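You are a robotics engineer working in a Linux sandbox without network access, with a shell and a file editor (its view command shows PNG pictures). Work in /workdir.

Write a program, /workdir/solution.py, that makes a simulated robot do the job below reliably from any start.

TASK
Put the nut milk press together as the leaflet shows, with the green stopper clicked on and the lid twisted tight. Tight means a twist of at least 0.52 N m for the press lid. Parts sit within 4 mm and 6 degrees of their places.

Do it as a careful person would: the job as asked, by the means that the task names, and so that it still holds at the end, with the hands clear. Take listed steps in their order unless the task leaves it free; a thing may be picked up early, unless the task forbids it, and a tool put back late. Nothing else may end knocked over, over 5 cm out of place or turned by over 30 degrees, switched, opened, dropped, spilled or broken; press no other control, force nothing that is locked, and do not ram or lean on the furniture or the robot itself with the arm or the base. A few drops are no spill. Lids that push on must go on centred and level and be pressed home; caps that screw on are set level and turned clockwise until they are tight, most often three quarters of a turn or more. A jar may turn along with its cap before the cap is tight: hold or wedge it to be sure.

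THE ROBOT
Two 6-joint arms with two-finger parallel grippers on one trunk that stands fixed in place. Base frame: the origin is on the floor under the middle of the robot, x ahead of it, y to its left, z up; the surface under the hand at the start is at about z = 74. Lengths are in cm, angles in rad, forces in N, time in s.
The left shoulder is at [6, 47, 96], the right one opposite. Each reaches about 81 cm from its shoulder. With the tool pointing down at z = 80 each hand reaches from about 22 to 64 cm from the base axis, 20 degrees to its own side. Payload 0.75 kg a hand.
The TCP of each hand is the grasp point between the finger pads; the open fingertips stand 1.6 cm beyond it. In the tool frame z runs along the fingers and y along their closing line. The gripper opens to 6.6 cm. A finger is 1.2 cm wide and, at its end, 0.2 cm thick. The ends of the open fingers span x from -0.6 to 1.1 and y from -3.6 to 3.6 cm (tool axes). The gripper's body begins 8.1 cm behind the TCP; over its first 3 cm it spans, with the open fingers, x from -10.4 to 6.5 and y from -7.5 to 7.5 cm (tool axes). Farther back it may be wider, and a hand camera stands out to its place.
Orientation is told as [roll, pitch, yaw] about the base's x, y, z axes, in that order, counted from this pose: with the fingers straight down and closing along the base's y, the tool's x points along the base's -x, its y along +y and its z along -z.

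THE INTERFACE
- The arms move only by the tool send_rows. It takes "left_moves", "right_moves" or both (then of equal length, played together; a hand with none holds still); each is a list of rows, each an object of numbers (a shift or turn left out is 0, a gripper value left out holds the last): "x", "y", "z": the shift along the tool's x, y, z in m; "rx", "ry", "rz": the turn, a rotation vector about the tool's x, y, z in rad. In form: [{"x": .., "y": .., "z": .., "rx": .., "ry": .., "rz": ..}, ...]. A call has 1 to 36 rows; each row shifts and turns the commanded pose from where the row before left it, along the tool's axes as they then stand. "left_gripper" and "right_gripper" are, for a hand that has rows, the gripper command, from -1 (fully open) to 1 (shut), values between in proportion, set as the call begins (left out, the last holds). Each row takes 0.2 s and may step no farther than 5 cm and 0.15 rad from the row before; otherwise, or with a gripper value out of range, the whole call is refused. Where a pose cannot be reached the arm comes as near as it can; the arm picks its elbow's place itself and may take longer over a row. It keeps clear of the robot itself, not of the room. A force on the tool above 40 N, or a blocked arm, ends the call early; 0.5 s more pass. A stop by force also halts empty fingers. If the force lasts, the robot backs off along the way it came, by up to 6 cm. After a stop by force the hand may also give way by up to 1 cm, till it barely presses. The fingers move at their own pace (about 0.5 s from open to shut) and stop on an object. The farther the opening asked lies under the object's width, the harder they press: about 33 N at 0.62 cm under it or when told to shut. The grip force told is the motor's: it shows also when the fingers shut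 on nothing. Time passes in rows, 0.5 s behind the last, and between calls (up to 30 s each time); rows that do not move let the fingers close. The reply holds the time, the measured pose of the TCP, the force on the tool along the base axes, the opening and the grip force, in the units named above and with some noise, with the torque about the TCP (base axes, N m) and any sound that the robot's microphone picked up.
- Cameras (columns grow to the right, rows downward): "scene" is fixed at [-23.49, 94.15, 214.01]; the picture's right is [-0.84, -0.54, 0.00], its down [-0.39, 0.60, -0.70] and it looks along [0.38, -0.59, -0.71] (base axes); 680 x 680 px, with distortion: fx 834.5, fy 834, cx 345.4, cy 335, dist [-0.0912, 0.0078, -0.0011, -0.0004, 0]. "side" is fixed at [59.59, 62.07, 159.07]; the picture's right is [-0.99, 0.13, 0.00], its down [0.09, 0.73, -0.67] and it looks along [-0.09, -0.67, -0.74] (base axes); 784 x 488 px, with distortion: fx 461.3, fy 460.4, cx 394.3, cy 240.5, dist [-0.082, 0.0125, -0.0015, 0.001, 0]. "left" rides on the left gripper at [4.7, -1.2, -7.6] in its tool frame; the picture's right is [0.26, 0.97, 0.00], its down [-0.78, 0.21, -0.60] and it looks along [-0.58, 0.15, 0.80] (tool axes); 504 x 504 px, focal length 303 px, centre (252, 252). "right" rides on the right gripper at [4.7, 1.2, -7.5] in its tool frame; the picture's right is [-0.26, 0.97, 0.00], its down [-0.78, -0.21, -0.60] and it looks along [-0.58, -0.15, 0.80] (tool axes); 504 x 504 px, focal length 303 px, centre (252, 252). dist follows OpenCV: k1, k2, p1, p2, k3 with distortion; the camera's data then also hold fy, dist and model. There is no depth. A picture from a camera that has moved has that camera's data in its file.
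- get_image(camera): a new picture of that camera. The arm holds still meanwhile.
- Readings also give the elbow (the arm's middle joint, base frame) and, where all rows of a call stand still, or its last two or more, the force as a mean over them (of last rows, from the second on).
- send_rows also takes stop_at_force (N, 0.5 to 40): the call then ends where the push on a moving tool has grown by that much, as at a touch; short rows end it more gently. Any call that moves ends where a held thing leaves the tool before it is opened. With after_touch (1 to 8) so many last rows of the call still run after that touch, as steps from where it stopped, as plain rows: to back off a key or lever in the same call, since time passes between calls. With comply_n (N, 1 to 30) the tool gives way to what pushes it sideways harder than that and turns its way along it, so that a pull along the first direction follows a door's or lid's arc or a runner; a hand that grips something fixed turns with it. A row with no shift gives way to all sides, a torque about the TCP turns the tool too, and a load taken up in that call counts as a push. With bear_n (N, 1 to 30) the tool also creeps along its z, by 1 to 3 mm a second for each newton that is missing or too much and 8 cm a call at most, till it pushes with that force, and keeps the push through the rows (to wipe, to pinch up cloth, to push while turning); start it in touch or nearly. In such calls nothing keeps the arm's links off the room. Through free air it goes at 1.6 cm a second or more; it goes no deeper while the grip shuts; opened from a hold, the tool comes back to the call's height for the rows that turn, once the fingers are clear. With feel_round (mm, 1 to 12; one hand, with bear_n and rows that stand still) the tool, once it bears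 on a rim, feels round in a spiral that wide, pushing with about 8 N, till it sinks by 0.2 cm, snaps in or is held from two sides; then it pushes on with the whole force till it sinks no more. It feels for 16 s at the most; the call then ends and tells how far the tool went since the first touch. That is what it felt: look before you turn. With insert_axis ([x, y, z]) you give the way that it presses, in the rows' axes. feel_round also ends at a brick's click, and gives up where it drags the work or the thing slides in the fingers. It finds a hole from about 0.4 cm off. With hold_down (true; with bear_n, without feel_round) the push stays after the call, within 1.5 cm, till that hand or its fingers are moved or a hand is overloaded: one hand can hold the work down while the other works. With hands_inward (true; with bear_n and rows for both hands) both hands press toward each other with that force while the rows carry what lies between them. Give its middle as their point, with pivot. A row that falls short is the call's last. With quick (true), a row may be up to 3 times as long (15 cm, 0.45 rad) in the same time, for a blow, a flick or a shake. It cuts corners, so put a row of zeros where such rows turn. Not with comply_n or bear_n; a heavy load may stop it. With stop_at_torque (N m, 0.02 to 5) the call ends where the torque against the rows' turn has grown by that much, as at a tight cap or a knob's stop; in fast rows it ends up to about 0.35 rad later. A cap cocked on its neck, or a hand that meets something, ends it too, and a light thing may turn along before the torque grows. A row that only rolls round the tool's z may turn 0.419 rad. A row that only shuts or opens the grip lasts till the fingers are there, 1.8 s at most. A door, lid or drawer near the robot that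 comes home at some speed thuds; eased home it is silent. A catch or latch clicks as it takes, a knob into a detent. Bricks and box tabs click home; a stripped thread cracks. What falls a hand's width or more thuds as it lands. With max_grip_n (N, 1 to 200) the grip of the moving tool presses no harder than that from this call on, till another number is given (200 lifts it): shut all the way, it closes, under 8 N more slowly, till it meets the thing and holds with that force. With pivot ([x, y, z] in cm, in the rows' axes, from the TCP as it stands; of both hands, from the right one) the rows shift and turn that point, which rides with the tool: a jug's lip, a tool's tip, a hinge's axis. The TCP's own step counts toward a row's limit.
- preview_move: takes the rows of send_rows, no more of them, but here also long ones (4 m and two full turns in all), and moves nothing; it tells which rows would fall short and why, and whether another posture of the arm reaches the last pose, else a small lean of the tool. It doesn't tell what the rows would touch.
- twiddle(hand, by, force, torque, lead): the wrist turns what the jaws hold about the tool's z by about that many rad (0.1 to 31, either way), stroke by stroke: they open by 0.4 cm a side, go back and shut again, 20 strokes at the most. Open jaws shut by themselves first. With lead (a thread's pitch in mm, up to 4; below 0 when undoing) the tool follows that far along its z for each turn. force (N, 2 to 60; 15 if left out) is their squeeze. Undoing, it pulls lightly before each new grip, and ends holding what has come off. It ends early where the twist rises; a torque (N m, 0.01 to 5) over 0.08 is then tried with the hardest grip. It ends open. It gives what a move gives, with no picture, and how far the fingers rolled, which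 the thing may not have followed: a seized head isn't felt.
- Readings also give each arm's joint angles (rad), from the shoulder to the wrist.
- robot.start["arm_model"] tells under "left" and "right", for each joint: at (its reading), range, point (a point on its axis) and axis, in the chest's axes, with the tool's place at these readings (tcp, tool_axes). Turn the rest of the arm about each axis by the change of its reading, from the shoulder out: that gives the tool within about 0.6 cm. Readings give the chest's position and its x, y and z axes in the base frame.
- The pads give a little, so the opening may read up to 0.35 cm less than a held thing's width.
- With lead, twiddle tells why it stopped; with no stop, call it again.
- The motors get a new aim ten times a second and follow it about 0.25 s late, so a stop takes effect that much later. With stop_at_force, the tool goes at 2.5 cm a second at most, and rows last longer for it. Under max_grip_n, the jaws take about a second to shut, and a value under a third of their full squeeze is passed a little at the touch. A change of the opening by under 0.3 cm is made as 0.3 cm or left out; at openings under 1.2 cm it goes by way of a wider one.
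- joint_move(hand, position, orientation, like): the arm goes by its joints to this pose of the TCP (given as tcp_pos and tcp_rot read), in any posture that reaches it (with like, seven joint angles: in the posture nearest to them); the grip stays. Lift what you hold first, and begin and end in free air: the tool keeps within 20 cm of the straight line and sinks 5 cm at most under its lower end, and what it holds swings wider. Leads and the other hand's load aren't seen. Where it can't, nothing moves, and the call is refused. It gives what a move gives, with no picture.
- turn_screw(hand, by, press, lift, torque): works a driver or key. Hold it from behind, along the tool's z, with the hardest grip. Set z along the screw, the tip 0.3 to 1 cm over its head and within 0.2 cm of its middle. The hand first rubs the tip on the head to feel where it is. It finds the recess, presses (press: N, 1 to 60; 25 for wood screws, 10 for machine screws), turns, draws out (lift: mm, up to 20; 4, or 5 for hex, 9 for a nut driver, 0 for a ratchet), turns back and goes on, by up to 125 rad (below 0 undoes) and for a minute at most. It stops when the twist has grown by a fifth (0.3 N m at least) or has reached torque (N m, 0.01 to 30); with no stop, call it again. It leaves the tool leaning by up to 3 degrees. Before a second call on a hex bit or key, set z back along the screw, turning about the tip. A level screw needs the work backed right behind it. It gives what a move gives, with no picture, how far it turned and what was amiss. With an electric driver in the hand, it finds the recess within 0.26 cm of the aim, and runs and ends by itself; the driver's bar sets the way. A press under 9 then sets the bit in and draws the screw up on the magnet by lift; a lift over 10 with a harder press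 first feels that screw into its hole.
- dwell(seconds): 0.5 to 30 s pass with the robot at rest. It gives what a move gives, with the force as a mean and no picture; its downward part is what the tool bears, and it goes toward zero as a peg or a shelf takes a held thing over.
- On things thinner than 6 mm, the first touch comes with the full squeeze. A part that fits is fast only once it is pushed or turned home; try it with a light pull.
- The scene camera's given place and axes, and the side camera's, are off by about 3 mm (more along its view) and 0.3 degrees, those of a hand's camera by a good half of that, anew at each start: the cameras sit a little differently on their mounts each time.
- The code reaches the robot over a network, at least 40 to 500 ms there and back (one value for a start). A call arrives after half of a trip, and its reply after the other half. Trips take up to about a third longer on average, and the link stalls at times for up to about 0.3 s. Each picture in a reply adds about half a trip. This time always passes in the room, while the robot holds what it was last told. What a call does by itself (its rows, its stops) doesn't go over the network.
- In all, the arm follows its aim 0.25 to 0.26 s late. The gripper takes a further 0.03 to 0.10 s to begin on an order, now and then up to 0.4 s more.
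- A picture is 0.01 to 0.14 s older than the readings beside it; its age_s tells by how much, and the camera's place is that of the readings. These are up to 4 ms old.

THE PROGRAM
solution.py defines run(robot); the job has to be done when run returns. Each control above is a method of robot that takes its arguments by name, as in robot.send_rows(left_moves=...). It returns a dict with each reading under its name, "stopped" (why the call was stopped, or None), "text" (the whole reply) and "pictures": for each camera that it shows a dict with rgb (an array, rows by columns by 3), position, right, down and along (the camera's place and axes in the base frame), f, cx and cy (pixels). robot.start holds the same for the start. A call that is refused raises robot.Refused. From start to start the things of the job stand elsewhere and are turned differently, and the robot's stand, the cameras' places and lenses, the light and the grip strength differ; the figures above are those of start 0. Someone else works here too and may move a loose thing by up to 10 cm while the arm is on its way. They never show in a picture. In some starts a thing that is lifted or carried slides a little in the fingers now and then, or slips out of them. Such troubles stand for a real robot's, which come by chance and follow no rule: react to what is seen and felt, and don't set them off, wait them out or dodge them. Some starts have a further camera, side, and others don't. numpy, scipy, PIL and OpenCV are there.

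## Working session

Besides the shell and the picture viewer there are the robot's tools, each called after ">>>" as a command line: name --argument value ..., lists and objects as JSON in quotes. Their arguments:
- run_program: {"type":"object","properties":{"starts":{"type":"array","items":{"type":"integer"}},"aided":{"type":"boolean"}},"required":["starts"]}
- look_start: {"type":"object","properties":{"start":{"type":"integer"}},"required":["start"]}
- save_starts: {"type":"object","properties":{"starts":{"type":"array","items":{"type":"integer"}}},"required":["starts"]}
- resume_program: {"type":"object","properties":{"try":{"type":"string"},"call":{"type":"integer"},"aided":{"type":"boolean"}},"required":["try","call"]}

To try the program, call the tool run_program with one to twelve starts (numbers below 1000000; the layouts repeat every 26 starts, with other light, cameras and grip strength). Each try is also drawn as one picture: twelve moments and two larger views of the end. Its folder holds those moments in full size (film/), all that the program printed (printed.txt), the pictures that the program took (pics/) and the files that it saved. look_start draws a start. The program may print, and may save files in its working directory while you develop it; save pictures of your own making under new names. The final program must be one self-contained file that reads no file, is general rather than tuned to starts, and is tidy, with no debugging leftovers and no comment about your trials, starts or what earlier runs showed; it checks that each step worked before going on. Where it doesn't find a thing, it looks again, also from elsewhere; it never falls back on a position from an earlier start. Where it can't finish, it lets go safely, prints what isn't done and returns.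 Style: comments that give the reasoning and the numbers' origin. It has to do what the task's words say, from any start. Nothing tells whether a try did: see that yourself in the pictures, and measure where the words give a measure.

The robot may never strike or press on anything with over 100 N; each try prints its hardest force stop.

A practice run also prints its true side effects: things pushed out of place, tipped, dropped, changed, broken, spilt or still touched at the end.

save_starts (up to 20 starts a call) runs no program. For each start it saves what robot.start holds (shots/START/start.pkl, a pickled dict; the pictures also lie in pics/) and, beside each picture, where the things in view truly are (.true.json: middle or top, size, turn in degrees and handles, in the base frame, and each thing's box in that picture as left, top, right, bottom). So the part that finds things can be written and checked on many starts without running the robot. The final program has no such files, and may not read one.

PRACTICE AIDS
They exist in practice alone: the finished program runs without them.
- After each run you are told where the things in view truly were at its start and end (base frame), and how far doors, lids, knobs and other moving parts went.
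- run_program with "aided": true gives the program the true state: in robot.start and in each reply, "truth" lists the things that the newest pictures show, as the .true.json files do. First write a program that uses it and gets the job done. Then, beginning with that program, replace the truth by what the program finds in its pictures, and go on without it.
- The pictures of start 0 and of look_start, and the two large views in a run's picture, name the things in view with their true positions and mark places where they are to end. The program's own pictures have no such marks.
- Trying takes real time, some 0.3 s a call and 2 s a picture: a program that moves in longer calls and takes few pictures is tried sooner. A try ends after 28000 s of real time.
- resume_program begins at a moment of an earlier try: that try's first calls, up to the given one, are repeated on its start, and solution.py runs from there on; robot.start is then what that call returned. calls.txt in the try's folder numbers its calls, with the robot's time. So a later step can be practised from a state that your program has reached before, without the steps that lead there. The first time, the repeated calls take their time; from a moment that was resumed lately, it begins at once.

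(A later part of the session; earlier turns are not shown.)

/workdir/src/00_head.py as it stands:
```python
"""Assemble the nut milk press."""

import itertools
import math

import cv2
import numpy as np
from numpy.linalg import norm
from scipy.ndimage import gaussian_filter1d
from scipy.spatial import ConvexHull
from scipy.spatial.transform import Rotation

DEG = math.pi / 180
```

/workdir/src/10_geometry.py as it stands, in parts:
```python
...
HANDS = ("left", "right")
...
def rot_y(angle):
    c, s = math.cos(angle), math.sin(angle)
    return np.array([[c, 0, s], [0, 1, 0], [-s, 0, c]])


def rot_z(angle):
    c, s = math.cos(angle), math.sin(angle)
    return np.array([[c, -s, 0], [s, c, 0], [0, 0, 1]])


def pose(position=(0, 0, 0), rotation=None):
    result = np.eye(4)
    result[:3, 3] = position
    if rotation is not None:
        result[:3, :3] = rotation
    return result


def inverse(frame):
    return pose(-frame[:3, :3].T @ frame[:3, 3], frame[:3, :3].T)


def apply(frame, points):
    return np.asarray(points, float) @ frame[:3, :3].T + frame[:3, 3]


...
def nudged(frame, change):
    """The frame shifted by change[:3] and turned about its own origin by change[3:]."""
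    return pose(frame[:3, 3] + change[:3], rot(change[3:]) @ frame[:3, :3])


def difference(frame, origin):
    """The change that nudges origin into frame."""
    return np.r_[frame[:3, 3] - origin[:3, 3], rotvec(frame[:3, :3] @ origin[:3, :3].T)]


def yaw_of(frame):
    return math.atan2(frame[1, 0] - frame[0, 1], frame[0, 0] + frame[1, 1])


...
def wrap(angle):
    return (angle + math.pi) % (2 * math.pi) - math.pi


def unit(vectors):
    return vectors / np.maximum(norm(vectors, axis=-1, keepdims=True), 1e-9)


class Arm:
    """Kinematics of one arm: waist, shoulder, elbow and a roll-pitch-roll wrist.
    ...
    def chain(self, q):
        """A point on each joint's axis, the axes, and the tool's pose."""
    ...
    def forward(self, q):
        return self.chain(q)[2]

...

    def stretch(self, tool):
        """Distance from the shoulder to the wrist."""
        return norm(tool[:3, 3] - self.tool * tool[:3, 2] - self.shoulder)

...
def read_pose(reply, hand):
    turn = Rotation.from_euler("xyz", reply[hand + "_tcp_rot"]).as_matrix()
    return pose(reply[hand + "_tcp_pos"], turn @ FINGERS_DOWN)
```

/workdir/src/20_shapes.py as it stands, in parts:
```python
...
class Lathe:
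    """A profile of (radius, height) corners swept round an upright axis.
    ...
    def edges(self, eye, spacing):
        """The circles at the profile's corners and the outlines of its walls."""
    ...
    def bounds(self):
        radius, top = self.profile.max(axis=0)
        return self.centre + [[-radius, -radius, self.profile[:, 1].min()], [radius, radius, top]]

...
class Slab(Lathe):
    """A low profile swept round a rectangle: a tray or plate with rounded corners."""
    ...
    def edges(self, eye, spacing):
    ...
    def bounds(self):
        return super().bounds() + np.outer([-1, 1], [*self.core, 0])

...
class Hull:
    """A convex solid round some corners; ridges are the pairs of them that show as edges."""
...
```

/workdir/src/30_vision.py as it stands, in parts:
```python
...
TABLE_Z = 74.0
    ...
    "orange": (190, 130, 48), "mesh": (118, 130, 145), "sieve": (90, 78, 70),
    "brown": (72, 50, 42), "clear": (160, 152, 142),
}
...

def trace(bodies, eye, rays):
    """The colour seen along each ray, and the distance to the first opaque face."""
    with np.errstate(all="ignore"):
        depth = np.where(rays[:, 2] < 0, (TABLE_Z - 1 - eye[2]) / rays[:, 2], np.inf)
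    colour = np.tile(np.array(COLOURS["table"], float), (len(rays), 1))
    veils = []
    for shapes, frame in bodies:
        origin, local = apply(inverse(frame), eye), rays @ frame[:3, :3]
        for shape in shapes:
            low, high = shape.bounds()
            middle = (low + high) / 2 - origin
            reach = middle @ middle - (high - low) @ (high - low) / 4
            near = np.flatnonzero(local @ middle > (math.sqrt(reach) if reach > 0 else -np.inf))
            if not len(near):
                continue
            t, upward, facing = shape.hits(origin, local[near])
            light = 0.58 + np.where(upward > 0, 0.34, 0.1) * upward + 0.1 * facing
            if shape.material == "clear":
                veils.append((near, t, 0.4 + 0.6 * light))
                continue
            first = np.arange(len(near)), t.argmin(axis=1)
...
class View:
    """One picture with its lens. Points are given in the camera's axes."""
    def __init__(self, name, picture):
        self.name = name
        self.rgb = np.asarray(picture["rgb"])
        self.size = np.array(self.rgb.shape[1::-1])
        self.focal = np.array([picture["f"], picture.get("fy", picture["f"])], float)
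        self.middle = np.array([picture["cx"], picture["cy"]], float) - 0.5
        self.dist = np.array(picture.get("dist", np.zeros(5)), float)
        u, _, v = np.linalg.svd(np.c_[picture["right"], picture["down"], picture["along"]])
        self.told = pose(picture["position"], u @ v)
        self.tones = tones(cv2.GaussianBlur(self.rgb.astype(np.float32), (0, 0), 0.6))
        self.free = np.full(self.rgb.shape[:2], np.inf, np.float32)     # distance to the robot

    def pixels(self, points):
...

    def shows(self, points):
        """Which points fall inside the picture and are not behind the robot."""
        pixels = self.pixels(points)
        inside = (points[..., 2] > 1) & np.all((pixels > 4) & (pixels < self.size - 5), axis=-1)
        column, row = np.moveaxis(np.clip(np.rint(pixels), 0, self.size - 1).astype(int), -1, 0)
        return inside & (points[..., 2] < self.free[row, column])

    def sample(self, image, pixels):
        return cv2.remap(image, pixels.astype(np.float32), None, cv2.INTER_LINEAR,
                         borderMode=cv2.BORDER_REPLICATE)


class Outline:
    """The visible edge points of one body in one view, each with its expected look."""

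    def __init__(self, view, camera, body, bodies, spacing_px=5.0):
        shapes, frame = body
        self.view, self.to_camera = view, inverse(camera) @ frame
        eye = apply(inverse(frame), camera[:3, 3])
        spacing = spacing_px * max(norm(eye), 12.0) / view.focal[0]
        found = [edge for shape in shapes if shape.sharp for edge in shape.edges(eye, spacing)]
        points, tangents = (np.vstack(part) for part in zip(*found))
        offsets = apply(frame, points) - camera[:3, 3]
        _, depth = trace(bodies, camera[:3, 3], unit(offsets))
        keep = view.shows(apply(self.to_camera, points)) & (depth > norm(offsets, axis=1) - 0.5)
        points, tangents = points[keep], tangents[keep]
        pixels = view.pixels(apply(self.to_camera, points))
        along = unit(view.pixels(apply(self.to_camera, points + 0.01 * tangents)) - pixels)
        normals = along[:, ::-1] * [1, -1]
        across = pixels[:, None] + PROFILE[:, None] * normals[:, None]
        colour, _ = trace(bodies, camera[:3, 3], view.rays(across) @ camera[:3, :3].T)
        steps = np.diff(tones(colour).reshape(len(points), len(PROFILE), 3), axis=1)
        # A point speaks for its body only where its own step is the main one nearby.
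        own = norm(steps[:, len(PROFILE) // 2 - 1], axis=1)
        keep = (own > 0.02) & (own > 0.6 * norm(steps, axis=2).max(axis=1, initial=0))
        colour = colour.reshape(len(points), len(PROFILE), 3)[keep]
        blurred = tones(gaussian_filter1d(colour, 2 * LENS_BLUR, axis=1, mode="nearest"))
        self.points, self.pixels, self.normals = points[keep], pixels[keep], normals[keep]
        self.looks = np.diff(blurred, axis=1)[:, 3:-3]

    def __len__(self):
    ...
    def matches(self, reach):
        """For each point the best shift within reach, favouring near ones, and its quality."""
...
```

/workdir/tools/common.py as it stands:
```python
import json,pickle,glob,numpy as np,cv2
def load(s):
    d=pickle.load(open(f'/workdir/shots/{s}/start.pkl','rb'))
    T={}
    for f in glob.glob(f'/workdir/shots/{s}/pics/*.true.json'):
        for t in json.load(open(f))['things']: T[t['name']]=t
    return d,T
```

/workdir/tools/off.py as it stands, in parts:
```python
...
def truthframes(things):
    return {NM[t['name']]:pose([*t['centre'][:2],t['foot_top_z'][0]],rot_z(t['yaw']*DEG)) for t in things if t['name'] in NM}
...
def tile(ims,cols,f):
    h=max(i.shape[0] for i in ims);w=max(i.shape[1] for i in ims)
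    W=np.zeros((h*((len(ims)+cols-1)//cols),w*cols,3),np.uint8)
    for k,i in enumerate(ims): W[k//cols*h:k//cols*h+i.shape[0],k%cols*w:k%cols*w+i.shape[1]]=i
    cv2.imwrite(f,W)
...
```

```bash
cd /workdir; cat > src/25_models.py <<'E'
# ---------------------------------------------------------------------------
# The things of the job and the gripper. Sizes are in cm, triangulated from
# close hand-camera views; each origin is the middle of the thing's underside.
# ---------------------------------------------------------------------------


def ring(material, inner, outer, bottom, top, **options):
    return Lathe(material, [(inner, bottom), (outer, bottom), (outer, top), (inner, top),
                            (inner, bottom)], **options)


def glint(inner, outer, height):
    """The end face of a clear wall, which shows denser than the wall itself."""
    return Lathe("clear", [(outer, height), (inner, height)], sharp=False)


def cup(outside, inside):
    return [Lathe(outside, [(0, 0), (2.5, 0), (2.89, 7.6), (2.67, 7.6)]),
            Lathe(inside, [(2.67, 7.6), (2.3, 0.3), (0, 0.3)], sharp=False)]


TRAY = [Slab("blue", [(2.0, 0), (1.9, 1.05), (1.62, 1.05), (1.35, 0.4), (0, 0.4)], (11.1, 13.1))]

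# The base's x axis points from the pulp side to the milk side, its y axis to the back.
SHAPES = {
    "base": [Slab("plate", [(3.1, 0), (3.1, 1.3), (0, 1.3)], (11.1, 3.5)),
             Lathe("red", [(6.4, 1.3), (6.2, 10.03), (0, 10.03)]),
             ring("black", 5.65, 6.2, 10.03, 10.73, gap=1.9),
             Lathe("steel", [(0.6, 10.03), (0.6, 13.2), (0, 13.2)], sharp=False),
             Lathe("steel", [(3.24, 1.78), (2.85, 1.78)], centre=(10.4, 0)),
             Lathe("steel", [(3.24, 1.78), (2.85, 1.78)], centre=(-10.4, 0))],
    "left tray": TRAY,
    "right tray": TRAY,
    "pulp cup": cup("grey", "soot"),
    "milk cup": cup("white", "shaded"),
    "bowl": [ring("clear", 5.24, 5.49, 0.48, 7.0), ring("clear", 0.88, 5.49, 0, 0.48),
             glint(5.24, 5.49, 7.0), glint(5.24, 5.49, 0.48),
             box("white", (5.3, -1.0, 0.1), (10.2, 1.0, 1.7)),
             box("black", (-10.15, -1.34, 0.1), (-5.3, 1.34, 2.3)),
             Lathe("black", [(0.46, 1.7), (0.46, 2.57), (0, 2.57)], centre=(8.9, 0))],
    "stopper": [Lathe("green", [(0, 0), (0.88, 0), (0.88, 2.2), (0, 2.2)])],
    "cage": [ring("black", 4.66, 5.05, 0, 0.8), ring("black", 4.68, 5.05, 5.0, 6.0),
             box("black", (4.7, -0.45, 0.8), (5.0, 0.45, 5.0)),
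             box("black", (-5.0, -0.45, 0.8), (-4.7, 0.45, 5.0)),
             box("white", (-0.49, 4.68, 0.8), (0.49, 5.0, 5.0)),
             box("white", (-0.49, -5.0, 0.8), (0.49, -4.68, 5.0))],
    "strainer": [ring("orange", 4.12, 5.05, 6.05, 6.4),
                 Lathe("mesh", [(0, 0), (3.15, 0), (4.35, 6.05)]),
                 Lathe("sieve", [(4.12, 6.05), (2.95, 0.3), (0, 0.3)], sharp=False)],
    "auger": [Lathe("brown", [(0, 0), (2.2, 0), (3.1, 4.25)], sharp=False),
              Lathe("brown", [(3.1, 4.25), (3.1, 4.96), (0.8, 5.62)]),
              Lathe("steel", [(0.8, 5.62), (0.8, 7.5), (0, 7.5)])],
    "lid": [ring("clear", 5.57, 5.95, 0, 1.03), ring("clear", 2.55, 5.95, 1.03, 1.42),
            ring("clear", 2.55, 2.95, 1.42, 6.8), glint(2.55, 2.95, 6.8), glint(5.57, 5.95, 1.03)],
    "pusher": [Lathe("black", [(0, 0), (2.4, 0), (2.4, 3.8), (3.07, 3.8), (3.07, 4.27), (1.0, 4.27)]),
               Lathe("black", [(1.0, 4.27), (1.0, 6.6), (0, 6.6)])],
}
FIXTURES = ("base", "left tray", "right tray")
TRAY_FLOOR = 0.4


@functools.lru_cache(maxsize=64)
def fingers(opening):
    """Both fingers in the tool's axes: a blade that tapers to the tip, and its root."""
    blade = ([(x, y, 1.65) for y in (0, 0.21) for x in (-0.13, 0.87)]
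             + [(x, y, -3.2) for y in (0.48, 2.31) for x in (-1.87, 1.85)])
    root = [(x, y, z) for y in (0.55, 2.4)
            for z, *ends in ((-3.3, -1.8, 1.8), (-4.7, -2.6, 2.8), (-5.3, -2.8, 3.1), (-8.1, -2, 2))
            for x in ends]
    return [Hull("black", [(x, side * (y + opening / 2), z) for x, y, z in corners], ridges)
            for corners, ridges in ((blade, [(0, 1), (0, 4), (3, 7)]), (root, ()))
            for side in (1, -1)]


# Rail, motor, hand camera and the block opposite it, in the tool's axes.
GRIPPER_BODY = [box("black", low, high, sharp=False) for low, high in (
    ((-2.5, -7.5, -10.6), (2.5, 7.5, -8.1)), ((-3.0, -3.2, -21.0), (3.4, 3.2, -8.1)),
    ((3.9, -2.6, -9.6), (6.5, 2.6, -7.0)), ((-10.4, -3.0, -15.0), (-3.0, 3.0, -9.5)))]
E
python3 - <<'E'
s=open('/workdir/src/00_head.py').read().replace("import itertools","import copy\nimport functools\nimport itertools"); open('/workdir/src/00_head.py','w').write(s)
s=open('/workdir/src/30_vision.py').read()
s=s.replace('''"brown": (72, 50, 42), "clear": (160, 152, 142),''','''"brown": (72, 50, 42), "clear": (160, 152, 142), "shaded": (150, 146, 140),
    "soot": (24, 22, 22),''')
s=s.replace('''    for shapes, frame in bodies:
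        origin, local = apply(inverse(frame), eye), rays @ frame[:3, :3]
        for shape in shapes:
            low, high = shape.bounds()
            middle = (low + high) / 2 - origin
            reach = middle @ middle - (high - low) @ (high - low) / 4
''','''    for shapes, frame in bodies:
        origin, local = (eye - frame[:3, 3]) @ frame[:3, :3], rays @ frame[:3, :3]
        for shape in shapes:
            middle, radius = enclosing_ball(shape)
            middle = middle - origin
            reach = middle @ middle - radius ** 2
''')
s=s.replace('''def trace(''','''@functools.lru_cache(maxsize=256)
def enclosing_ball(shape):
    low, high = shape.bounds()
    return (low + high) / 2, norm(high - low) / 2


def trace(''')
s=s.replace('''        self.free = np.full(self.rgb.shape[:2], np.inf, np.float32)     # distance to the robot
''','''        self.free = np.full(self.rgb.shape[:2], np.inf, np.float32)     # depth up to the robot
        self.slopes = {}
''')
s=s.replace('''    def shows(''','''    def mask(self, camera, robot):
        """Note where the robot's own bodies are in the way, with a margin of a few pixels."""
        rows, columns = np.mgrid[1:self.size[1]:3, 1:self.size[0]:3]
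        rays = self.rays(np.stack([columns, rows], axis=-1))
        _, distance = trace(robot, camera[:3, 3], rays @ camera[:3, :3].T)
        depth = (distance * rays[:, 2]).reshape(rows.shape).astype(np.float32)
        self.free = cv2.resize(cv2.erode(depth, np.ones((3, 3))), tuple(map(int, self.size)),
                               interpolation=cv2.INTER_NEAREST)

    def shows(''')
s=s.replace('''    def shows(self, points):
        """Which points fall inside the picture and are not behind the robot."""
        pixels = self.pixels(points)
''','''    def shows(self, points, margin=0.0):
        """Which points fall inside the picture and no more than margin behind the robot."""
        pixels = self.pixels(points)
''').replace("(points[..., 2] < self.free[row, column])","(points[..., 2] < self.free[row, column] + margin)")
s=s.replace('''borderMode=cv2.BORDER_REPLICATE)
''','''borderMode=cv2.BORDER_REPLICATE)

    def gradients(self, blur):
        """Tone gradients along columns and rows, scaled so that any distinct edge counts 1."""
        blur = round(2 * blur) / 2
        if blur not in self.slopes:
            down, right = np.gradient(cv2.GaussianBlur(self.tones, (0, 0), blur), axis=(0, 1))
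            size = np.sqrt((down ** 2 + right ** 2).sum(axis=2))
            nearby = cv2.dilate(size, np.ones((2 * round(blur) + 1,) * 2))
            scale = np.hypot(nearby, 0.035 / blur)[..., None]
            self.slopes[blur] = right / scale, down / scale
        return self.slopes[blur]
''')
s=s.replace("def __init__(self, view, camera, body, bodies, spacing_px=5.0):","def __init__(self, view, camera, body, bodies, spacing_px=5.0, margin=0.0):")
s=s.replace('''        offsets = apply(frame, points) - camera[:3, 3]
        _, depth = trace(bodies, camera[:3, 3], unit(offsets))
        keep = view.shows(apply(self.to_camera, points)) & (depth > norm(offsets, axis=1) - 0.5)
        points, tangents = points[keep], tangents[keep]
''','''        keep = view.shows(apply(self.to_camera, points), margin)
        bodies = bodies if keep.any() else []
        offsets = apply(frame, points[keep]) - camera[:3, 3]
        keep[keep] = trace(bodies, camera[:3, 3], unit(offsets))[1] > norm(offsets, axis=1) - 0.5
        points, tangents = points[keep], tangents[keep]
''')
s=s.replace('''        self.points, self.pixels, self.normals = points[keep], pixels[keep], normals[keep]
        self.looks = np.diff(blurred, axis=1)[:, 3:-3]
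''','''        self.points, self.tangents = points[keep], tangents[keep]
        self.pixels, self.normals = pixels[keep], normals[keep]
        self.looks = np.diff(blurred, axis=1)[:, 3:-3]
        # Faint creases depend on where the light comes from, so they count for less.
        self.weights = np.clip(own[keep] / 0.5, 0.3, 1.0)
''')
s+='''
    def support(self):
        """The weight of the points that have their edge right where it is predicted."""
        shift, quality = self.matches(2.5)
        return self.weights @ ((quality > 0.6) & (abs(shift) < 1.3))

    def sensitivity(self):
        """How far each point moves across its edge as the body is nudged in the camera's axes."""
        here = apply(self.to_camera, self.points)
        moved = self.view.pixels(here[:, None] + 1e-3 * np.eye(3)) - self.pixels[:, None]
        pull = np.einsum("nkc,nc->nk", moved, self.normals) / 1e-3
        return np.c_[pull, np.cross(here - self.to_camera[:3, 3], pull)]

    def rough_scores(self, placings, blur, most=60):
        """For many poses of the body in the camera's axes: matched and visible weight."""
        some = np.unique(np.linspace(0, len(self) - 1, most).astype(int))
        turns = placings[:, :3, :3].transpose(0, 2, 1)
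        points = self.points[some] @ turns + placings[:, None, :3, 3]
        pixels = self.view.pixels(points)
        along = unit(self.view.pixels(points + 0.01 * self.tangents[some] @ turns) - pixels)
        steps = np.einsum("nkc,k->nc", self.looks[some], np.hanning(self.looks.shape[1]) ** 2)
        right, down = (np.einsum("knc,nc->kn", self.view.sample(slope, pixels), unit(steps))
                       for slope in self.view.gradients(blur))
        match = np.maximum(right * along[..., 1] - down * along[..., 0], 0) ** 3
        weight = self.view.shows(points) * self.weights[some] * len(self) / len(some)
        return (match * weight).sum(axis=1), weight.sum(axis=1)
'''
open('/workdir/src/30_vision.py','w').write(s)
E
cat > src/40_world.py <<'E'
# ---------------------------------------------------------------------------
# What the robot believes: one Kalman filter over cameras, arms and things
# ---------------------------------------------------------------------------


def sigmas(sideways, upward, tilt, yaw):
    """Standard deviations of a nudge, from cm and degrees."""
    return np.array([sideways, sideways, upward, tilt * DEG, tilt * DEG, yaw * DEG])


# The first three follow the errors stated for this robot. The arm's error is
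# an offset on each joint plus a sag that grows with the joint's lever; PLAY is
# what that leaves unexplained, and is forgotten as the arm moves on.
FIXED_CAMERA = sigmas(0.4, 0.4, 0.3, 0.3)
MOUNT = sigmas(0.2, 0.2, 0.17, 0.17)
JOINT_ERRORS = np.array([0.6, 0.8, 1.2, 2.0, 2.5, 2.0, 0.5, 0.5, 0.7]) * DEG
PLAY = sigmas(0.08, 0.1, 0.25, 0.25)
SEEN = 0.4     # share of an outline that has to match; chance gives about 0.1, a true fit 0.7


class World:
    """Poses of everything, as a mean and covariance of nudges from reference poses."""

    def __init__(self, start):
        self.arms = {hand: Arm(start["arm_model"][hand], np.round(start["chest position"], 1))
                     for hand in HANDS}
        self.mounts = {hand: inverse(read_pose(start, hand)) @ View(hand, start["pictures"][hand]).told
                       for hand in HANDS}
        self.fixed_cameras = [name for name in start["pictures"] if name not in HANDS]
        self.slots, self.mean, self.cov = {}, np.zeros(0), np.zeros((0, 0))
        self.anchors = {}     # thing -> (hand that holds it or None, reference pose)
        self.joints, self.openings = {}, {}
        for name in self.fixed_cameras:
            self.reset(name, FIXED_CAMERA)
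        for hand in HANDS:
            self.reset(hand + " mount", MOUNT)
            self.reset(hand + " joints", JOINT_ERRORS)
            self.reset(hand + " play", PLAY)
        self.note(start)

    def fork(self):
        """A copy on which a guess can be tried."""
        other = copy.copy(self)
        other.slots, other.anchors = dict(self.slots), dict(self.anchors)
        other.mean, other.cov = self.mean.copy(), self.cov.copy()
        return other

    def adopt(self, other):
        self.slots, self.anchors, self.mean, self.cov = other.slots, other.anchors, other.mean, other.cov

    def reset(self, name, spread):
        if name not in self.slots:
            self.slots[name] = np.arange(len(spread)) + len(self.mean)
            self.mean, self.cov = np.pad(self.mean, (0, len(spread))), np.pad(self.cov, (0, len(spread)))
        self.fade(name, 0.0, spread)

    def fade(self, name, kept, spread):
        slot = self.slots[name]
        self.mean[slot] *= kept
        self.cov[slot, :] *= kept
        self.cov[:, slot] *= kept
        self.loosen(name, math.sqrt(1 - kept ** 2) * spread)

    def loosen(self, name, spread):
        self.cov[self.slots[name], self.slots[name]] += spread ** 2

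    def note(self, reply):
        """Take in the readings of a reply."""
        for hand in HANDS:
            joints = self.arms[hand].joints(read_pose(reply, hand))
            travel = norm(wrap(joints - self.joints.get(hand, joints)))
            self.fade(hand + " play", math.exp(-max(travel - 0.003, 0) / 0.4), PLAY)
            self.joints[hand], self.openings[hand] = joints, max(reply[hand + "_gripper_width"], 0.0)

    # -- poses --------------------------------------------------------------

    def tool(self, hand, mean=None, joints=None):
        """Where the tool truly is at these joint readings."""
        mean = self.mean if mean is None else mean
        joints = self.joints[hand] if joints is None else joints
        errors = mean[self.slots[hand + " joints"]]
        true = joints + errors[:6]
        true[[1, 2, 4]] += errors[6:] * self.arms[hand].loads(joints)[[1, 2, 4]]
        return nudged(self.arms[hand].forward(true), mean[self.slots[hand + " play"]])

    def joints_for(self, hand, tool):
        """The joint readings at which the tool truly has this pose."""
        arm, aim = self.arms[hand], tool
        for _ in range(3):
            aim = nudged(aim, difference(tool, self.tool(hand, joints=arm.joints(aim))))
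        return arm.joints(aim)

    def camera(self, view, mean=None):
        mean = self.mean if mean is None else mean
        if view.name in HANDS:
            mount = nudged(self.mounts[view.name], mean[self.slots[view.name + " mount"]])
            return self.tool(view.name, mean) @ mount
        return nudged(view.told, mean[self.slots[view.name]])

    def frame(self, name, mean=None):
        """The pose of a thing or, for a hand's name, of its fingers."""
        mean = self.mean if mean is None else mean
        if name in HANDS:
            return self.tool(name, mean)
        holder, anchor = self.anchors[name]
        local = anchor @ nudged(np.eye(4), mean[self.slots[name]])
        return self.tool(holder, mean) @ local if holder else local

    def derivative(self, function, names, mean):
        """How a pose that depends on these cameras, hands and things changes with the state."""
        names = set(names) | {self.anchors[name][0] for name in names if name in self.anchors}
        columns = [slot for key, slot in self.slots.items()
                   if key in names or (key not in SHAPES and key.split()[0] in names)]
        here, result = function(mean), np.zeros((6, len(mean)))
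        for column in np.concatenate(columns):
            probe = mean.copy()
            probe[column] += 1e-5
            there = function(probe)
            turn = there[:3, :3] @ here[:3, :3].T
            result[:, column] = np.r_[(there - here)[:3, 3], turn[2, 1], turn[0, 2], turn[1, 0]] / 1e-5
        return result

    def put(self, name, frame, spread):
        self.anchors[name] = None, frame
        self.reset(name, spread)

    def hand_over(self, name, holder):
        """From now on the thing rides with this hand (None: it stands); its pose stays."""
        def relative(mean):
            frame = self.frame(name, mean)
            return inverse(self.tool(holder, mean)) @ frame if holder else frame

        anchor, slot = relative(self.mean), self.slots[name]
        change = np.eye(len(self.mean))
        change[slot] = self.derivative(lambda mean: inverse(anchor) @ relative(mean), [name, holder], self.mean)
        self.cov = change @ self.cov @ change.T
        self.mean[slot] = 0
        self.anchors[name] = holder, anchor

    # -- pictures -----------------------------------------------------------

    def bodies(self, mean=None):
        result = {name: (SHAPES[name], self.frame(name, mean)) for name in self.anchors}
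        result.update({hand: (fingers(self.openings[hand]), self.tool(hand, mean)) for hand in HANDS})
        return result

    def mask(self, view):
        robot = []
        for hand, arm in self.arms.items():
            housing = [] if hand == view.name else GRIPPER_BODY
            robot.append((fingers(self.openings[hand]) + housing, self.tool(hand)))
            robot += [([ARM_LINK], frame) for frame in arm.links(self.joints[hand])]
        view.mask(self.camera(view), robot)

    def outlines(self, views, names, mean, spacing_px=5.0):
        """(name, outline) for each of the things that a view shows enough of."""
        bodies = self.bodies(mean)
        for view in views:
            camera = self.camera(view, mean)
            for name in names:
                if name not in HANDS or name == view.name:
                    coarse = 2.0 if name in HANDS or name.endswith("tray") else 1.0
                    fine = 0.6 if name == "stopper" else 1.0
                    outline = Outline(view, camera, bodies[name], list(bodies.values()),
                                      spacing_px * coarse * fine, margin=20.0 * (name in HANDS))
                    if len(outline) >= 5:
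                        yield name, outline

    def coupling(self, view, name, mean):
        return self.derivative(lambda probe: inverse(self.camera(view, probe)) @ self.frame(name, probe),
                               [view.name, name], mean)

    def scan(self, views, names):
        """A first guess of the state where it is too uncertain to follow the nearest edges.

        Draws states from the belief and narrows in on those that the pictures favour.
        """
        random = np.random.default_rng(0)
        found = [(outline, self.coupling(outline.view, name, self.mean))
                 for name, outline in self.outlines(views, names, self.mean, 8.0)]
        if not found:
            return self.mean
        values, vectors = np.linalg.eigh(self.cov)
        root = vectors * np.sqrt(np.maximum(values, 0))
        best = np.zeros((1, len(self.mean)))
        for count, width, blur in ((4000, 1.2, 4.0), (1500, 0.35, 3.0), (1000, 0.2, 2.0), (1000, 0.1, 1.5)):
            draws = np.vstack([best, best[random.integers(len(best), size=count)]
                               + width * random.standard_normal((count, len(values))) @ root.T])
            score = 0.0
            for outline, coupling in found:
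                changes = draws @ coupling.T
                placings = np.tile(outline.to_camera, (len(draws), 1, 1))
                placings[:, :3, 3] += changes[:, :3]
                placings[:, :3, :3] = Rotation.from_rotvec(changes[:, 3:]).as_matrix() @ placings[0, :3, :3]
                score = score + outline.rough_scores(placings, blur)[0]
            best = draws[np.argsort(-score)[:15]]
        return self.mean + best[0]

    def fit(self, views, names, guess=None, reaches=(7.0, 4.0, 2.5)):
        """Pull the belief onto the edges of these things (an iterated Kalman update)."""
        mean, cov = (self.mean if guess is None else guess).copy(), self.cov
        couplings = {}
        for limit in reaches:
            terms = []
            for name, outline in self.outlines(views, [*names, *HANDS], mean):
                key = outline.view.name, name
                if key not in couplings:
                    couplings[key] = self.coupling(outline.view, name, mean)
                slopes = outline.sensitivity()
                spread = slopes @ couplings[key] @ self.cov @ couplings[key].T
                reach = min(limit, round(2.5 + 2.5 * math.sqrt((spread * slopes).sum(axis=1).max())))
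                # Flaws of the shape and of the lighting move a whole outline at once.
                flaw = 0.01 + 0.2 * norm(outline.to_camera[:3, 3]) / outline.view.focal[0]
                terms.append((couplings[key], slopes, reach, *outline.matches(reach), outline.weights,
                              np.diag(sigmas(flaw, 2 * flaw, 0.15, 0.15) ** 2)))
            step = np.zeros(len(mean))
            for _ in range(6):
                information, pull = np.zeros_like(self.cov), np.zeros(len(mean))
                for coupling, slopes, reach, shift, quality, weights, flaw in terms:
                    miss = (shift - slopes @ (coupling @ step)) / (0.45 * reach)
                    weighted = slopes.T * (4 * weights * np.maximum(quality - 0.5, 0) / (1 + miss ** 2) ** 2)
                    damped = coupling.T @ np.linalg.inv(np.eye(6) + weighted @ slopes @ flaw)
                    information += damped @ (weighted @ slopes) @ coupling
                    pull += damped @ (weighted @ shift)
                cov = np.linalg.solve(np.eye(len(mean)) + self.cov @ information, self.cov)
                step = self.mean - mean + cov @ (pull - information @ (self.mean - mean))
            mean = mean + step
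        self.mean, self.cov = mean, (cov + cov.T) / 2

    def supports(self, views, names):
        """For each thing in view, the share of its outline that the pictures bear out."""
        matched, total = {}, {}
        for name, outline in self.outlines(views, names, self.mean):
            matched[name] = matched.get(name, 0) + outline.support()
            total[name] = total.get(name, 0) + outline.weights.sum()
        return {name: matched[name] / (total[name] + 2) for name in total}
E
python3 - <<'E'
s=open('/workdir/src/10_geometry.py').read()
s=s.replace('''    def stretch(''','''    def loads(self, q):
        """The lever of the hand's weight on each joint, as a share of a typical one."""
        along, pitch = q[1] + q[2], q[4]
        hand = math.sin(along) * math.cos(pitch) + math.cos(along) * math.sin(pitch) * math.cos(q[3])
        elbow = self.fore * math.sin(along) + 0.5 * self.tool * hand
        shoulder = self.upper * math.sin(q[1] + self.crank) + elbow
        wrist = math.sin(along) * math.cos(pitch) * math.cos(q[3]) + math.cos(along) * math.sin(pitch)
        return np.array([0, shoulder / 55, elbow / 33, 0, wrist / 0.6, 0])

    def links(self, q):
        """Poses of the upper arm and the forearm, with z along each."""
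        points = self.chain(q)[0]
        return [pose(points[1], rot_z(q[0]) @ rot_y(q[1] + self.crank)),
                pose(points[2], rot_z(q[0]) @ rot_y(q[1] + q[2]))]

    def stretch(''')
open('/workdir/src/10_geometry.py','w').write(s)
open('/workdir/src/25_models.py','a').write('ARM_LINK = box("black", (-6.0, -5.0, -3.0), (3.5, 5.0, 33.0), sharp=False)\n')
E
cat > src/50_search.py <<'E'
# ---------------------------------------------------------------------------
# Finding things whose place is not known
# ---------------------------------------------------------------------------

TABLE_AREA = np.array([[22.0, -75.0], [80.0, 75.0]])     # as far as the hands reach
MAP_CELL = 0.5


def grid(low, high, step):
    return np.stack(np.meshgrid(*(np.arange(a, b + 1e-6, step) for a, b in zip(low, high)),
                                indexing="ij"), axis=-1)


def floor_height(world, spots):
    """Height of what a thing stands on at these spots: a tray's floor or the table."""
    spots = np.asarray(spots, float)
    height = np.full(spots.shape[:-1], TABLE_Z)
    for name in world.anchors.keys() & FIXTURES[1:]:
        frame = world.frame(name)
        inside = np.all(abs((spots - frame[:2, 3]) @ frame[:2, :2]) < TRAY[0].bounds()[1, :2], axis=-1)
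        height = np.where(inside, frame[2, 3] + TRAY_FLOOR, height)
    return height


def standing(spots, heights, yaws):
    """Upright poses for every combination of spot and yaw."""
    frames = np.tile(np.eye(4), (len(spots), len(yaws), 1, 1))
    frames[..., :3, :3] = [rot_z(yaw) for yaw in yaws]
    frames[..., :3, 3] = np.c_[spots, np.broadcast_to(heights, len(spots))][:, None]
    return frames.reshape(-1, 4, 4)


def tones_from_above(world, view, height):
    """The picture's tones laid onto a level plane, less their median; 0 where unseen."""
    spots = grid(*TABLE_AREA, MAP_CELL)
    points = apply(inverse(world.camera(view)), np.dstack([spots, np.full(spots.shape[:2], height)]))
    seen, laid = view.shows(points), view.sample(view.tones, view.pixels(points))
    return spots, (laid - (np.median(laid[seen], axis=0) if seen.any() else 0)) * seen[..., None]


def rough_scores(world, views, name, frames, blur_cm, shapes=None):
    """How well the thing's edges match at each of many poses that lie close together."""
    body = shapes or SHAPES[name], frames[len(frames) // 2]
    bodies = [other for key, other in world.bodies().items() if key != name] + [body]
    matched, total = np.zeros(len(frames)), np.zeros(len(frames))
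    for view in views:
        camera = world.camera(view)
        outline = Outline(view, camera, body, bodies, 3.0 if name == "stopper" else 6.0)
        if len(outline) >= 5:
            blur = np.clip(blur_cm * view.focal[0] / norm(outline.to_camera[:3, 3]), 1.0, 5.0)
            scores = outline.rough_scores(inverse(camera) @ frames, blur, 48)
            matched, total = matched + scores[0], total + scores[1]
    return matched / (total + 8)


def try_guess(world, views, name, frame, spread):
    """Fit a thing from a guessed pose: the support that it gets, and the belief after it."""
    trial = world.fork()
    trial.put(name, frame, spread)
    trial.fit(views, [name])
    return trial.supports(views, [name]).get(name, 0.0), trial


def guess_base(world, view):
    """The motor is the only large red thing; its plate then gives the turn."""
    spots, laid = tones_from_above(world, view, TABLE_Z + 7)
    redness = cv2.blur(laid[..., 1] / 2 - laid[..., 2] / 1.2, (17, 17))
    spot = spots[np.unravel_index(redness.argmax(), redness.shape)]
    # The plate looks the same from behind; its lettered front faces the robot.
    frames = standing(grid(spot - 4, spot + 4, 0.5).reshape(-1, 2), TABLE_Z, np.arange(-150, -29, 4) * DEG)
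    return frames[rough_scores(world, [view], "base", frames, 0.4).argmax()]


def guess_tray(world, view, name):
    """The blue rectangle on that side of the base."""
    spots, laid = tones_from_above(world, view, TABLE_Z + TRAY_FLOOR)
    blueness = np.clip(-laid[..., 1], 0, 0.25)
    side = (spots[..., 1] > world.frame("base")[1, 3]) == name.startswith("left")
    best = -np.inf, None
    for yaw in np.arange(-180, 0, 2) * DEG:
        beyond = (abs(grid((-22, -22), (22, 22), MAP_CELL) @ rot_z(yaw)[:2, :2])
                  - TRAY[0].bounds()[1, :2]).max(axis=-1)
        stencil = np.select([beyond < 0, beyond < 2], [1.0, -1.0], 0.0)
        score = cv2.filter2D(blueness, -1, stencil, borderType=cv2.BORDER_CONSTANT) * side
        if score.max() > best[0]:
            best = score.max(), (spots[np.unravel_index(score.argmax(), score.shape)], yaw)
    spot, yaw = best[1]
    frames = standing(grid(spot - 3, spot + 3, 0.3).reshape(-1, 2), TABLE_Z, yaw + np.arange(-8, 9) * DEG)
    return frames[rough_scores(world, [view], name, frames, 0.3).argmax()]


def align_view(world, view):
    """Work out where a camera truly is from the known things that it shows."""
    trial = world.fork()
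    names = list(world.anchors)
    trial.fit([view], names, trial.scan([view], names))
    good = [name for name, share in trial.supports([view], names).items() if share > SEEN]
    if good:
        world.fit([view], good, trial.mean, reaches=(4.0, 2.5))
        world.mask(view)


def find_fixtures(world, views):
    """Find the base and the trays, and with them the errors of all cameras."""
    for view in views:
        if world.anchors:
            align_view(world, view)
        for name in FIXTURES:
            if name not in world.anchors and (name == "base" or "base" in world.anchors):
                guess = guess_base(world, view) if name == "base" else guess_tray(world, view, name)
                share, trial = try_guess(world, [view], name, guess, sigmas(3.0, 0.03, 0.05, 5.0))
                if share > SEEN:
                    world.adopt(trial)


def radius_of(name):
    return max(shape.profile[:, 0].max() for shape in SHAPES[name] if isinstance(shape, Lathe))


def candidates(world, views, name, low, high, count=3):
    """The likeliest upright poses of a part within a rectangle of the table."""
    round_shapes = [shape for shape in SHAPES[name] if isinstance(shape, Lathe) and not shape.centre.any()]
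    step, frames, scores = (0.3 if name == "stopper" else 0.5), [], []
    # The outline changes with the place, so it is worked out anew every 12 cm or so.
    cells = np.ceil((high - low) / 12)
    for corner in itertools.product(*map(range, cells.astype(int))):
        start = low + (high - low) * corner / cells
        spots = grid(start, start + (high - low) / cells, step).reshape(-1, 2)
        spots = spots[np.argsort(norm(spots - spots.mean(axis=0), axis=1))]
        spots = np.roll(spots, len(spots) // 2, axis=0)
        frames.append(standing(spots, floor_height(world, spots), [0.0]))
        scores.append(rough_scores(world, views, name, frames[-1], 0.6 * step, round_shapes))
    frames, scores = np.vstack(frames), np.concatenate(scores)
    for other in world.anchors.keys() - {name, *FIXTURES[1:]}:
        if world.anchors[other][0] is None:
            apart = norm(frames[:, :2, 3] - world.frame(other)[:2, 3], axis=1)
            scores[apart < radius_of(name) + radius_of(other) - 2.0] = 0
    for _ in range(count):
        frame = frames[scores.argmax()]
        scores[norm(frames[:, :2, 3] - frame[:2, 3], axis=1) < 1.5] = 0
        # A round part shows no turn; it is taken to lie square on the nearer tray.
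        tray = min(FIXTURES[1:], key=lambda key: norm(world.frame(key)[:3, 3] - frame[:3, 3]))
        turns = {"bowl": np.arange(-180, 181, 4), "cage": np.arange(-90, 91, 3)}.get(name, np.zeros(1))
        nearby = standing(grid(frame[:2, 3] - 0.6, frame[:2, 3] + 0.6, 0.2).reshape(-1, 2), frame[2, 3],
                          yaw_of(world.frame(tray)) + turns * DEG)
        yield nearby[rough_scores(world, views, name, nearby, 0.2).argmax()]


def find_part(world, views, name, areas):
    """The best fit of a part that stands in one of these areas: (support, belief)."""
    spread = sigmas(0.5, 0.03, 0.1, 5.0 if name in ("bowl", "cage") else 0.1)
    return max((try_guess(world, views, name, frame, spread)
                for low, high in areas for frame in candidates(world, views, name, low, high)),
               key=lambda result: result[0])
E
cat > tools/build.sh <<'E'
#!/bin/bash
# build.sh out [extra files]
out=$1; shift
python3 - "$out" /workdir/src/[0-9]*.py "$@" <<'P'
import sys
open(sys.argv[1],'w').write('\n\n\n'.join(open(f).read().strip('\n') for f in sys.argv[2:])+'\n')
P
E
chmod +x tools/build.sh
sed -i "s#^for f in \['00_head.*#import subprocess; subprocess.run(['/workdir/tools/build.sh','/tmp/sol_%d.py'%__import__('os').getpid()]); _f='/tmp/sol_%d.py'%__import__('os').getpid(); exec(compile(open(_f).read(),_f,'exec')); np.set_printoptions(suppress=True,linewidth=200,precision=2)#" tools/off.py
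cat > /tmp/t9.py <<'E'
import sys; sys.path.insert(0,'/workdir/tools')
from off import *
from common import load
for s in map(int,sys.argv[1:]):
    st,T=load(s); F=truthframes(T.values()); F['left tray']=F.get('tray L'); F['right tray']=F.get('tray R')
    w=World(st); t=time.time()
    V=[View(n,st['pictures'][n]) for n in ['scene','side','left','right']]
    for v in V: w.mask(v)
    for v in V[2:]: w.fit([v],[],reaches=(22.,12.,6.,3.))
    find_fixtures(w,V); out=[f'{s} t={time.time()-t:.0f}']
    def err(n,f): 
        if F.get(n) is None: return '-'
        d=difference(f,F[n]); return '%.2f,%.2f,%.0f'%(d[0],d[1],d[5]/DEG)
    out+=[f'{n} {err(n,w.frame(n))}' for n in w.anchors]; out.append(str({v.name:[round(float(x),2) for x in w.supports([v],list(w.anchors)).values()] for v in V}))
    print(' | '.join(out)); out=[]
    if len(w.anchors)<3: continue
    areas=[(w.frame(n)[:2,3]-[16,14],w.frame(n)[:2,3]+[16,14]) for n in FIXTURES[1:]]
    for n in ['strainer','cage','milk cup','stopper','pulp cup','pusher','auger','bowl','lid']:
        sh,tr=find_part(w,V,n,areas); out.append(f'{n} {sh:.2f} {err(n,tr.frame(n))}')
        if sh>SEEN: w.adopt(tr)
    print('    ',' | '.join(out),f't={time.time()-t:.0f}',flush=True)
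E
export OMP_NUM_THREADS=1 OPENBLAS_NUM_THREADS=1; python3 /tmp/t9.py 0 1 2 3 > /tmp/o1 2>&1 & python3 /tmp/t9.py 4 7 9 12 >/tmp/o2 2>&1; wait; cat /tmp/o1 /tmp/o2
```

```text
0 t=3 | base 0.14,0.00,-0 | left tray 0.17,-0.00,-0 | right tray - | {'scene': [0.86, 0.89, 0.7], 'side': [0.8, 0.7, 0.6], 'left': [0.93, 0.7], 'right': [0.73, 0.72]}
     strainer 0.74 0.01,-0.20,0 | cage 0.91 0.10,0.02,-0 | milk cup 0.66 0.32,80.22,6 | stopper 0.97 0.12,-0.00,-0 | pulp cup 0.30 10.05,-80.31,-6 | pusher 0.87 -0.02,-0.37,0 | auger 0.79 -0.01,-0.25,0 | bowl 0.73 0.22,-0.02,-0 | lid 0.86 0.06,-0.21,0 t=16
1 t=2 | base -0.05,-0.30,0 | left tray - | right tray -0.22,-0.51,-1 | {'scene': [0.82, 0.92, 0.59], 'side': [0.86, 0.76, 0.71], 'left': [0.94, 0.74, 0.37], 'right': [0.68]}
     strainer 0.69 -0.28,-0.61,-1 | cage 0.89 -0.16,-0.28,-0 | milk cup 0.64 1.72,80.01,3 | stopper 0.95 -0.14,-0.31,0 | pulp cup 0.28 19.11,-0.98,0 | pusher 0.83 -0.35,-0.62,-1 | auger 0.86 -0.40,-0.73,-1 | bowl 0.70 -0.08,-0.39,0 | lid 0.59 -0.27,-0.47,-1 t=15
2 t=2 | base 0.09,0.12,1 | left tray -0.06,0.16,-0 | right tray 0.46,0.09,-0 | {'scene': [0.24, 0.0, 0.09], 'side': [0.82, 0.94, 0.42], 'left': [0.92, 0.66, 0.46], 'right': [0.83, 0.62]}
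     strainer 0.65 -0.15,-0.23,-0 | cage 0.89 -0.31,0.13,0 | milk cup 0.63 0.48,79.52,-4 | stopper 0.96 -0.34,0.13,-0 | pulp cup 0.48 11.82,-58.71,4 | pusher 0.84 0.01,-0.01,-0 | auger 0.87 0.06,-0.08,-0 | bowl 0.85 -0.25,0.17,-0 | lid 0.87 -0.14,0.01,-0 t=14
3 t=2 | base 0.28,-0.24,-0 | left tray - | right tray 0.29,-0.38,0 | {'scene': [0.24, 0.0, 0.04], 'side': [0.86, 0.9, 0.66], 'left': [0.93, 0.9, 0.51], 'right': [0.8, 0.65]}
     strainer 0.66 -0.28,-0.24,0 | cage 0.95 0.01,-0.05,0 | milk cup 0.58 -1.52,79.30,0 | stopper 0.92 -0.02,-0.04,0 | pulp cup 0.33 1.23,-79.76,0 | pusher 0.80 -0.23,-0.31,0 | auger 0.78 -0.21,-0.20,-0 | bowl 0.83 -0.01,-0.04,0 | lid 0.50 -0.11,-0.16,-0 t=14
4 t=2 | base 0.10,-0.05,-0 | left tray 0.25,-0.05,-0 | right tray - | {'scene': [0.84, 0.84, 0.56], 'side': [0.84, 0.75, 0.63], 'left': [0.9, 0.77, 0.43], 'right': [0.95, 0.73]}
     strainer 0.67 -0.08,-0.15,-0 | cage 0.91 0.13,0.06,-0 | milk cup 0.59 -0.19,-0.07,-0 | stopper 0.93 0.06,-0.03,-0 | pulp cup 0.69 0.15,0.13,-0 | pusher 0.81 -0.08,-0.15,-0 | auger 0.72 -0.12,-0.18,-0 | bowl 0.72 0.19,0.04,0 | lid 0.80 -0.03,-0.12,-0 t=17
7 t=2 | base 0.08,-0.21,-0 | left tray - | right tray 0.08,-0.35,0 | {'scene': [0.79, 0.74, 0.7], 'side': [0.84, 0.86, 0.55], 'left': [0.95, 0.77, 0.5], 'right': [0.91, 0.47]}
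     strainer 0.75 0.34,-0.18,0 | cage 0.93 0.26,-0.07,-0 | milk cup 0.63 0.11,78.04,-3 | stopper 0.91 0.28,0.01,-0 | pulp cup 0.36 0.76,-78.49,3 | pusher 0.74 0.35,-0.34,0 | auger 0.87 0.35,-0.24,0 | bowl 0.76 0.23,-0.07,-0 | lid 0.60 0.29,-0.29,0 t=15
9 t=2 | base 0.42,0.24,-0 | right tray 0.38,0.06,0 | left tray - | {'scene': [0.87, 0.54, 0.63], 'side': [0.88, 0.62, 0.9], 'left': [0.95, 0.3, 0.68], 'right': [0.7]}
     strainer 0.70 0.28,-0.13,0 | cage 0.85 0.41,0.17,0 | milk cup 0.61 -2.84,80.70,-5 | stopper 0.93 0.40,0.15,0 | pulp cup 0.37 3.46,-80.71,5 | pusher 0.78 0.36,-0.15,0 | auger 0.78 0.28,-0.23,0 | bowl 0.82 0.39,0.07,0 | lid 0.62 0.23,-0.12,-0 t=15
12 t=2 | base 0.02,-0.56,0 | left tray 0.03,-0.47,0 | right tray 0.04,-0.85,0 | {'scene': [0.78, 0.67, 0.63], 'side': [0.8, 0.87, 0.71], 'left': [0.88, 0.65, 0.0], 'right': [0.7]}
     strainer 0.69 -0.09,-0.52,0 | cage 0.90 -0.04,-0.39,0 | milk cup 0.58 0.38,80.65,-10 | stopper 0.94 -0.06,-0.37,0 | pulp cup 0.33 9.30,-78.87,10 | pusher 0.77 -0.12,-0.74,-0 | auger 0.86 -0.06,-0.69,-0 | bowl 0.72 -0.05,-0.38,0 | lid 0.85 -0.27,-0.59,-0 t=14
```

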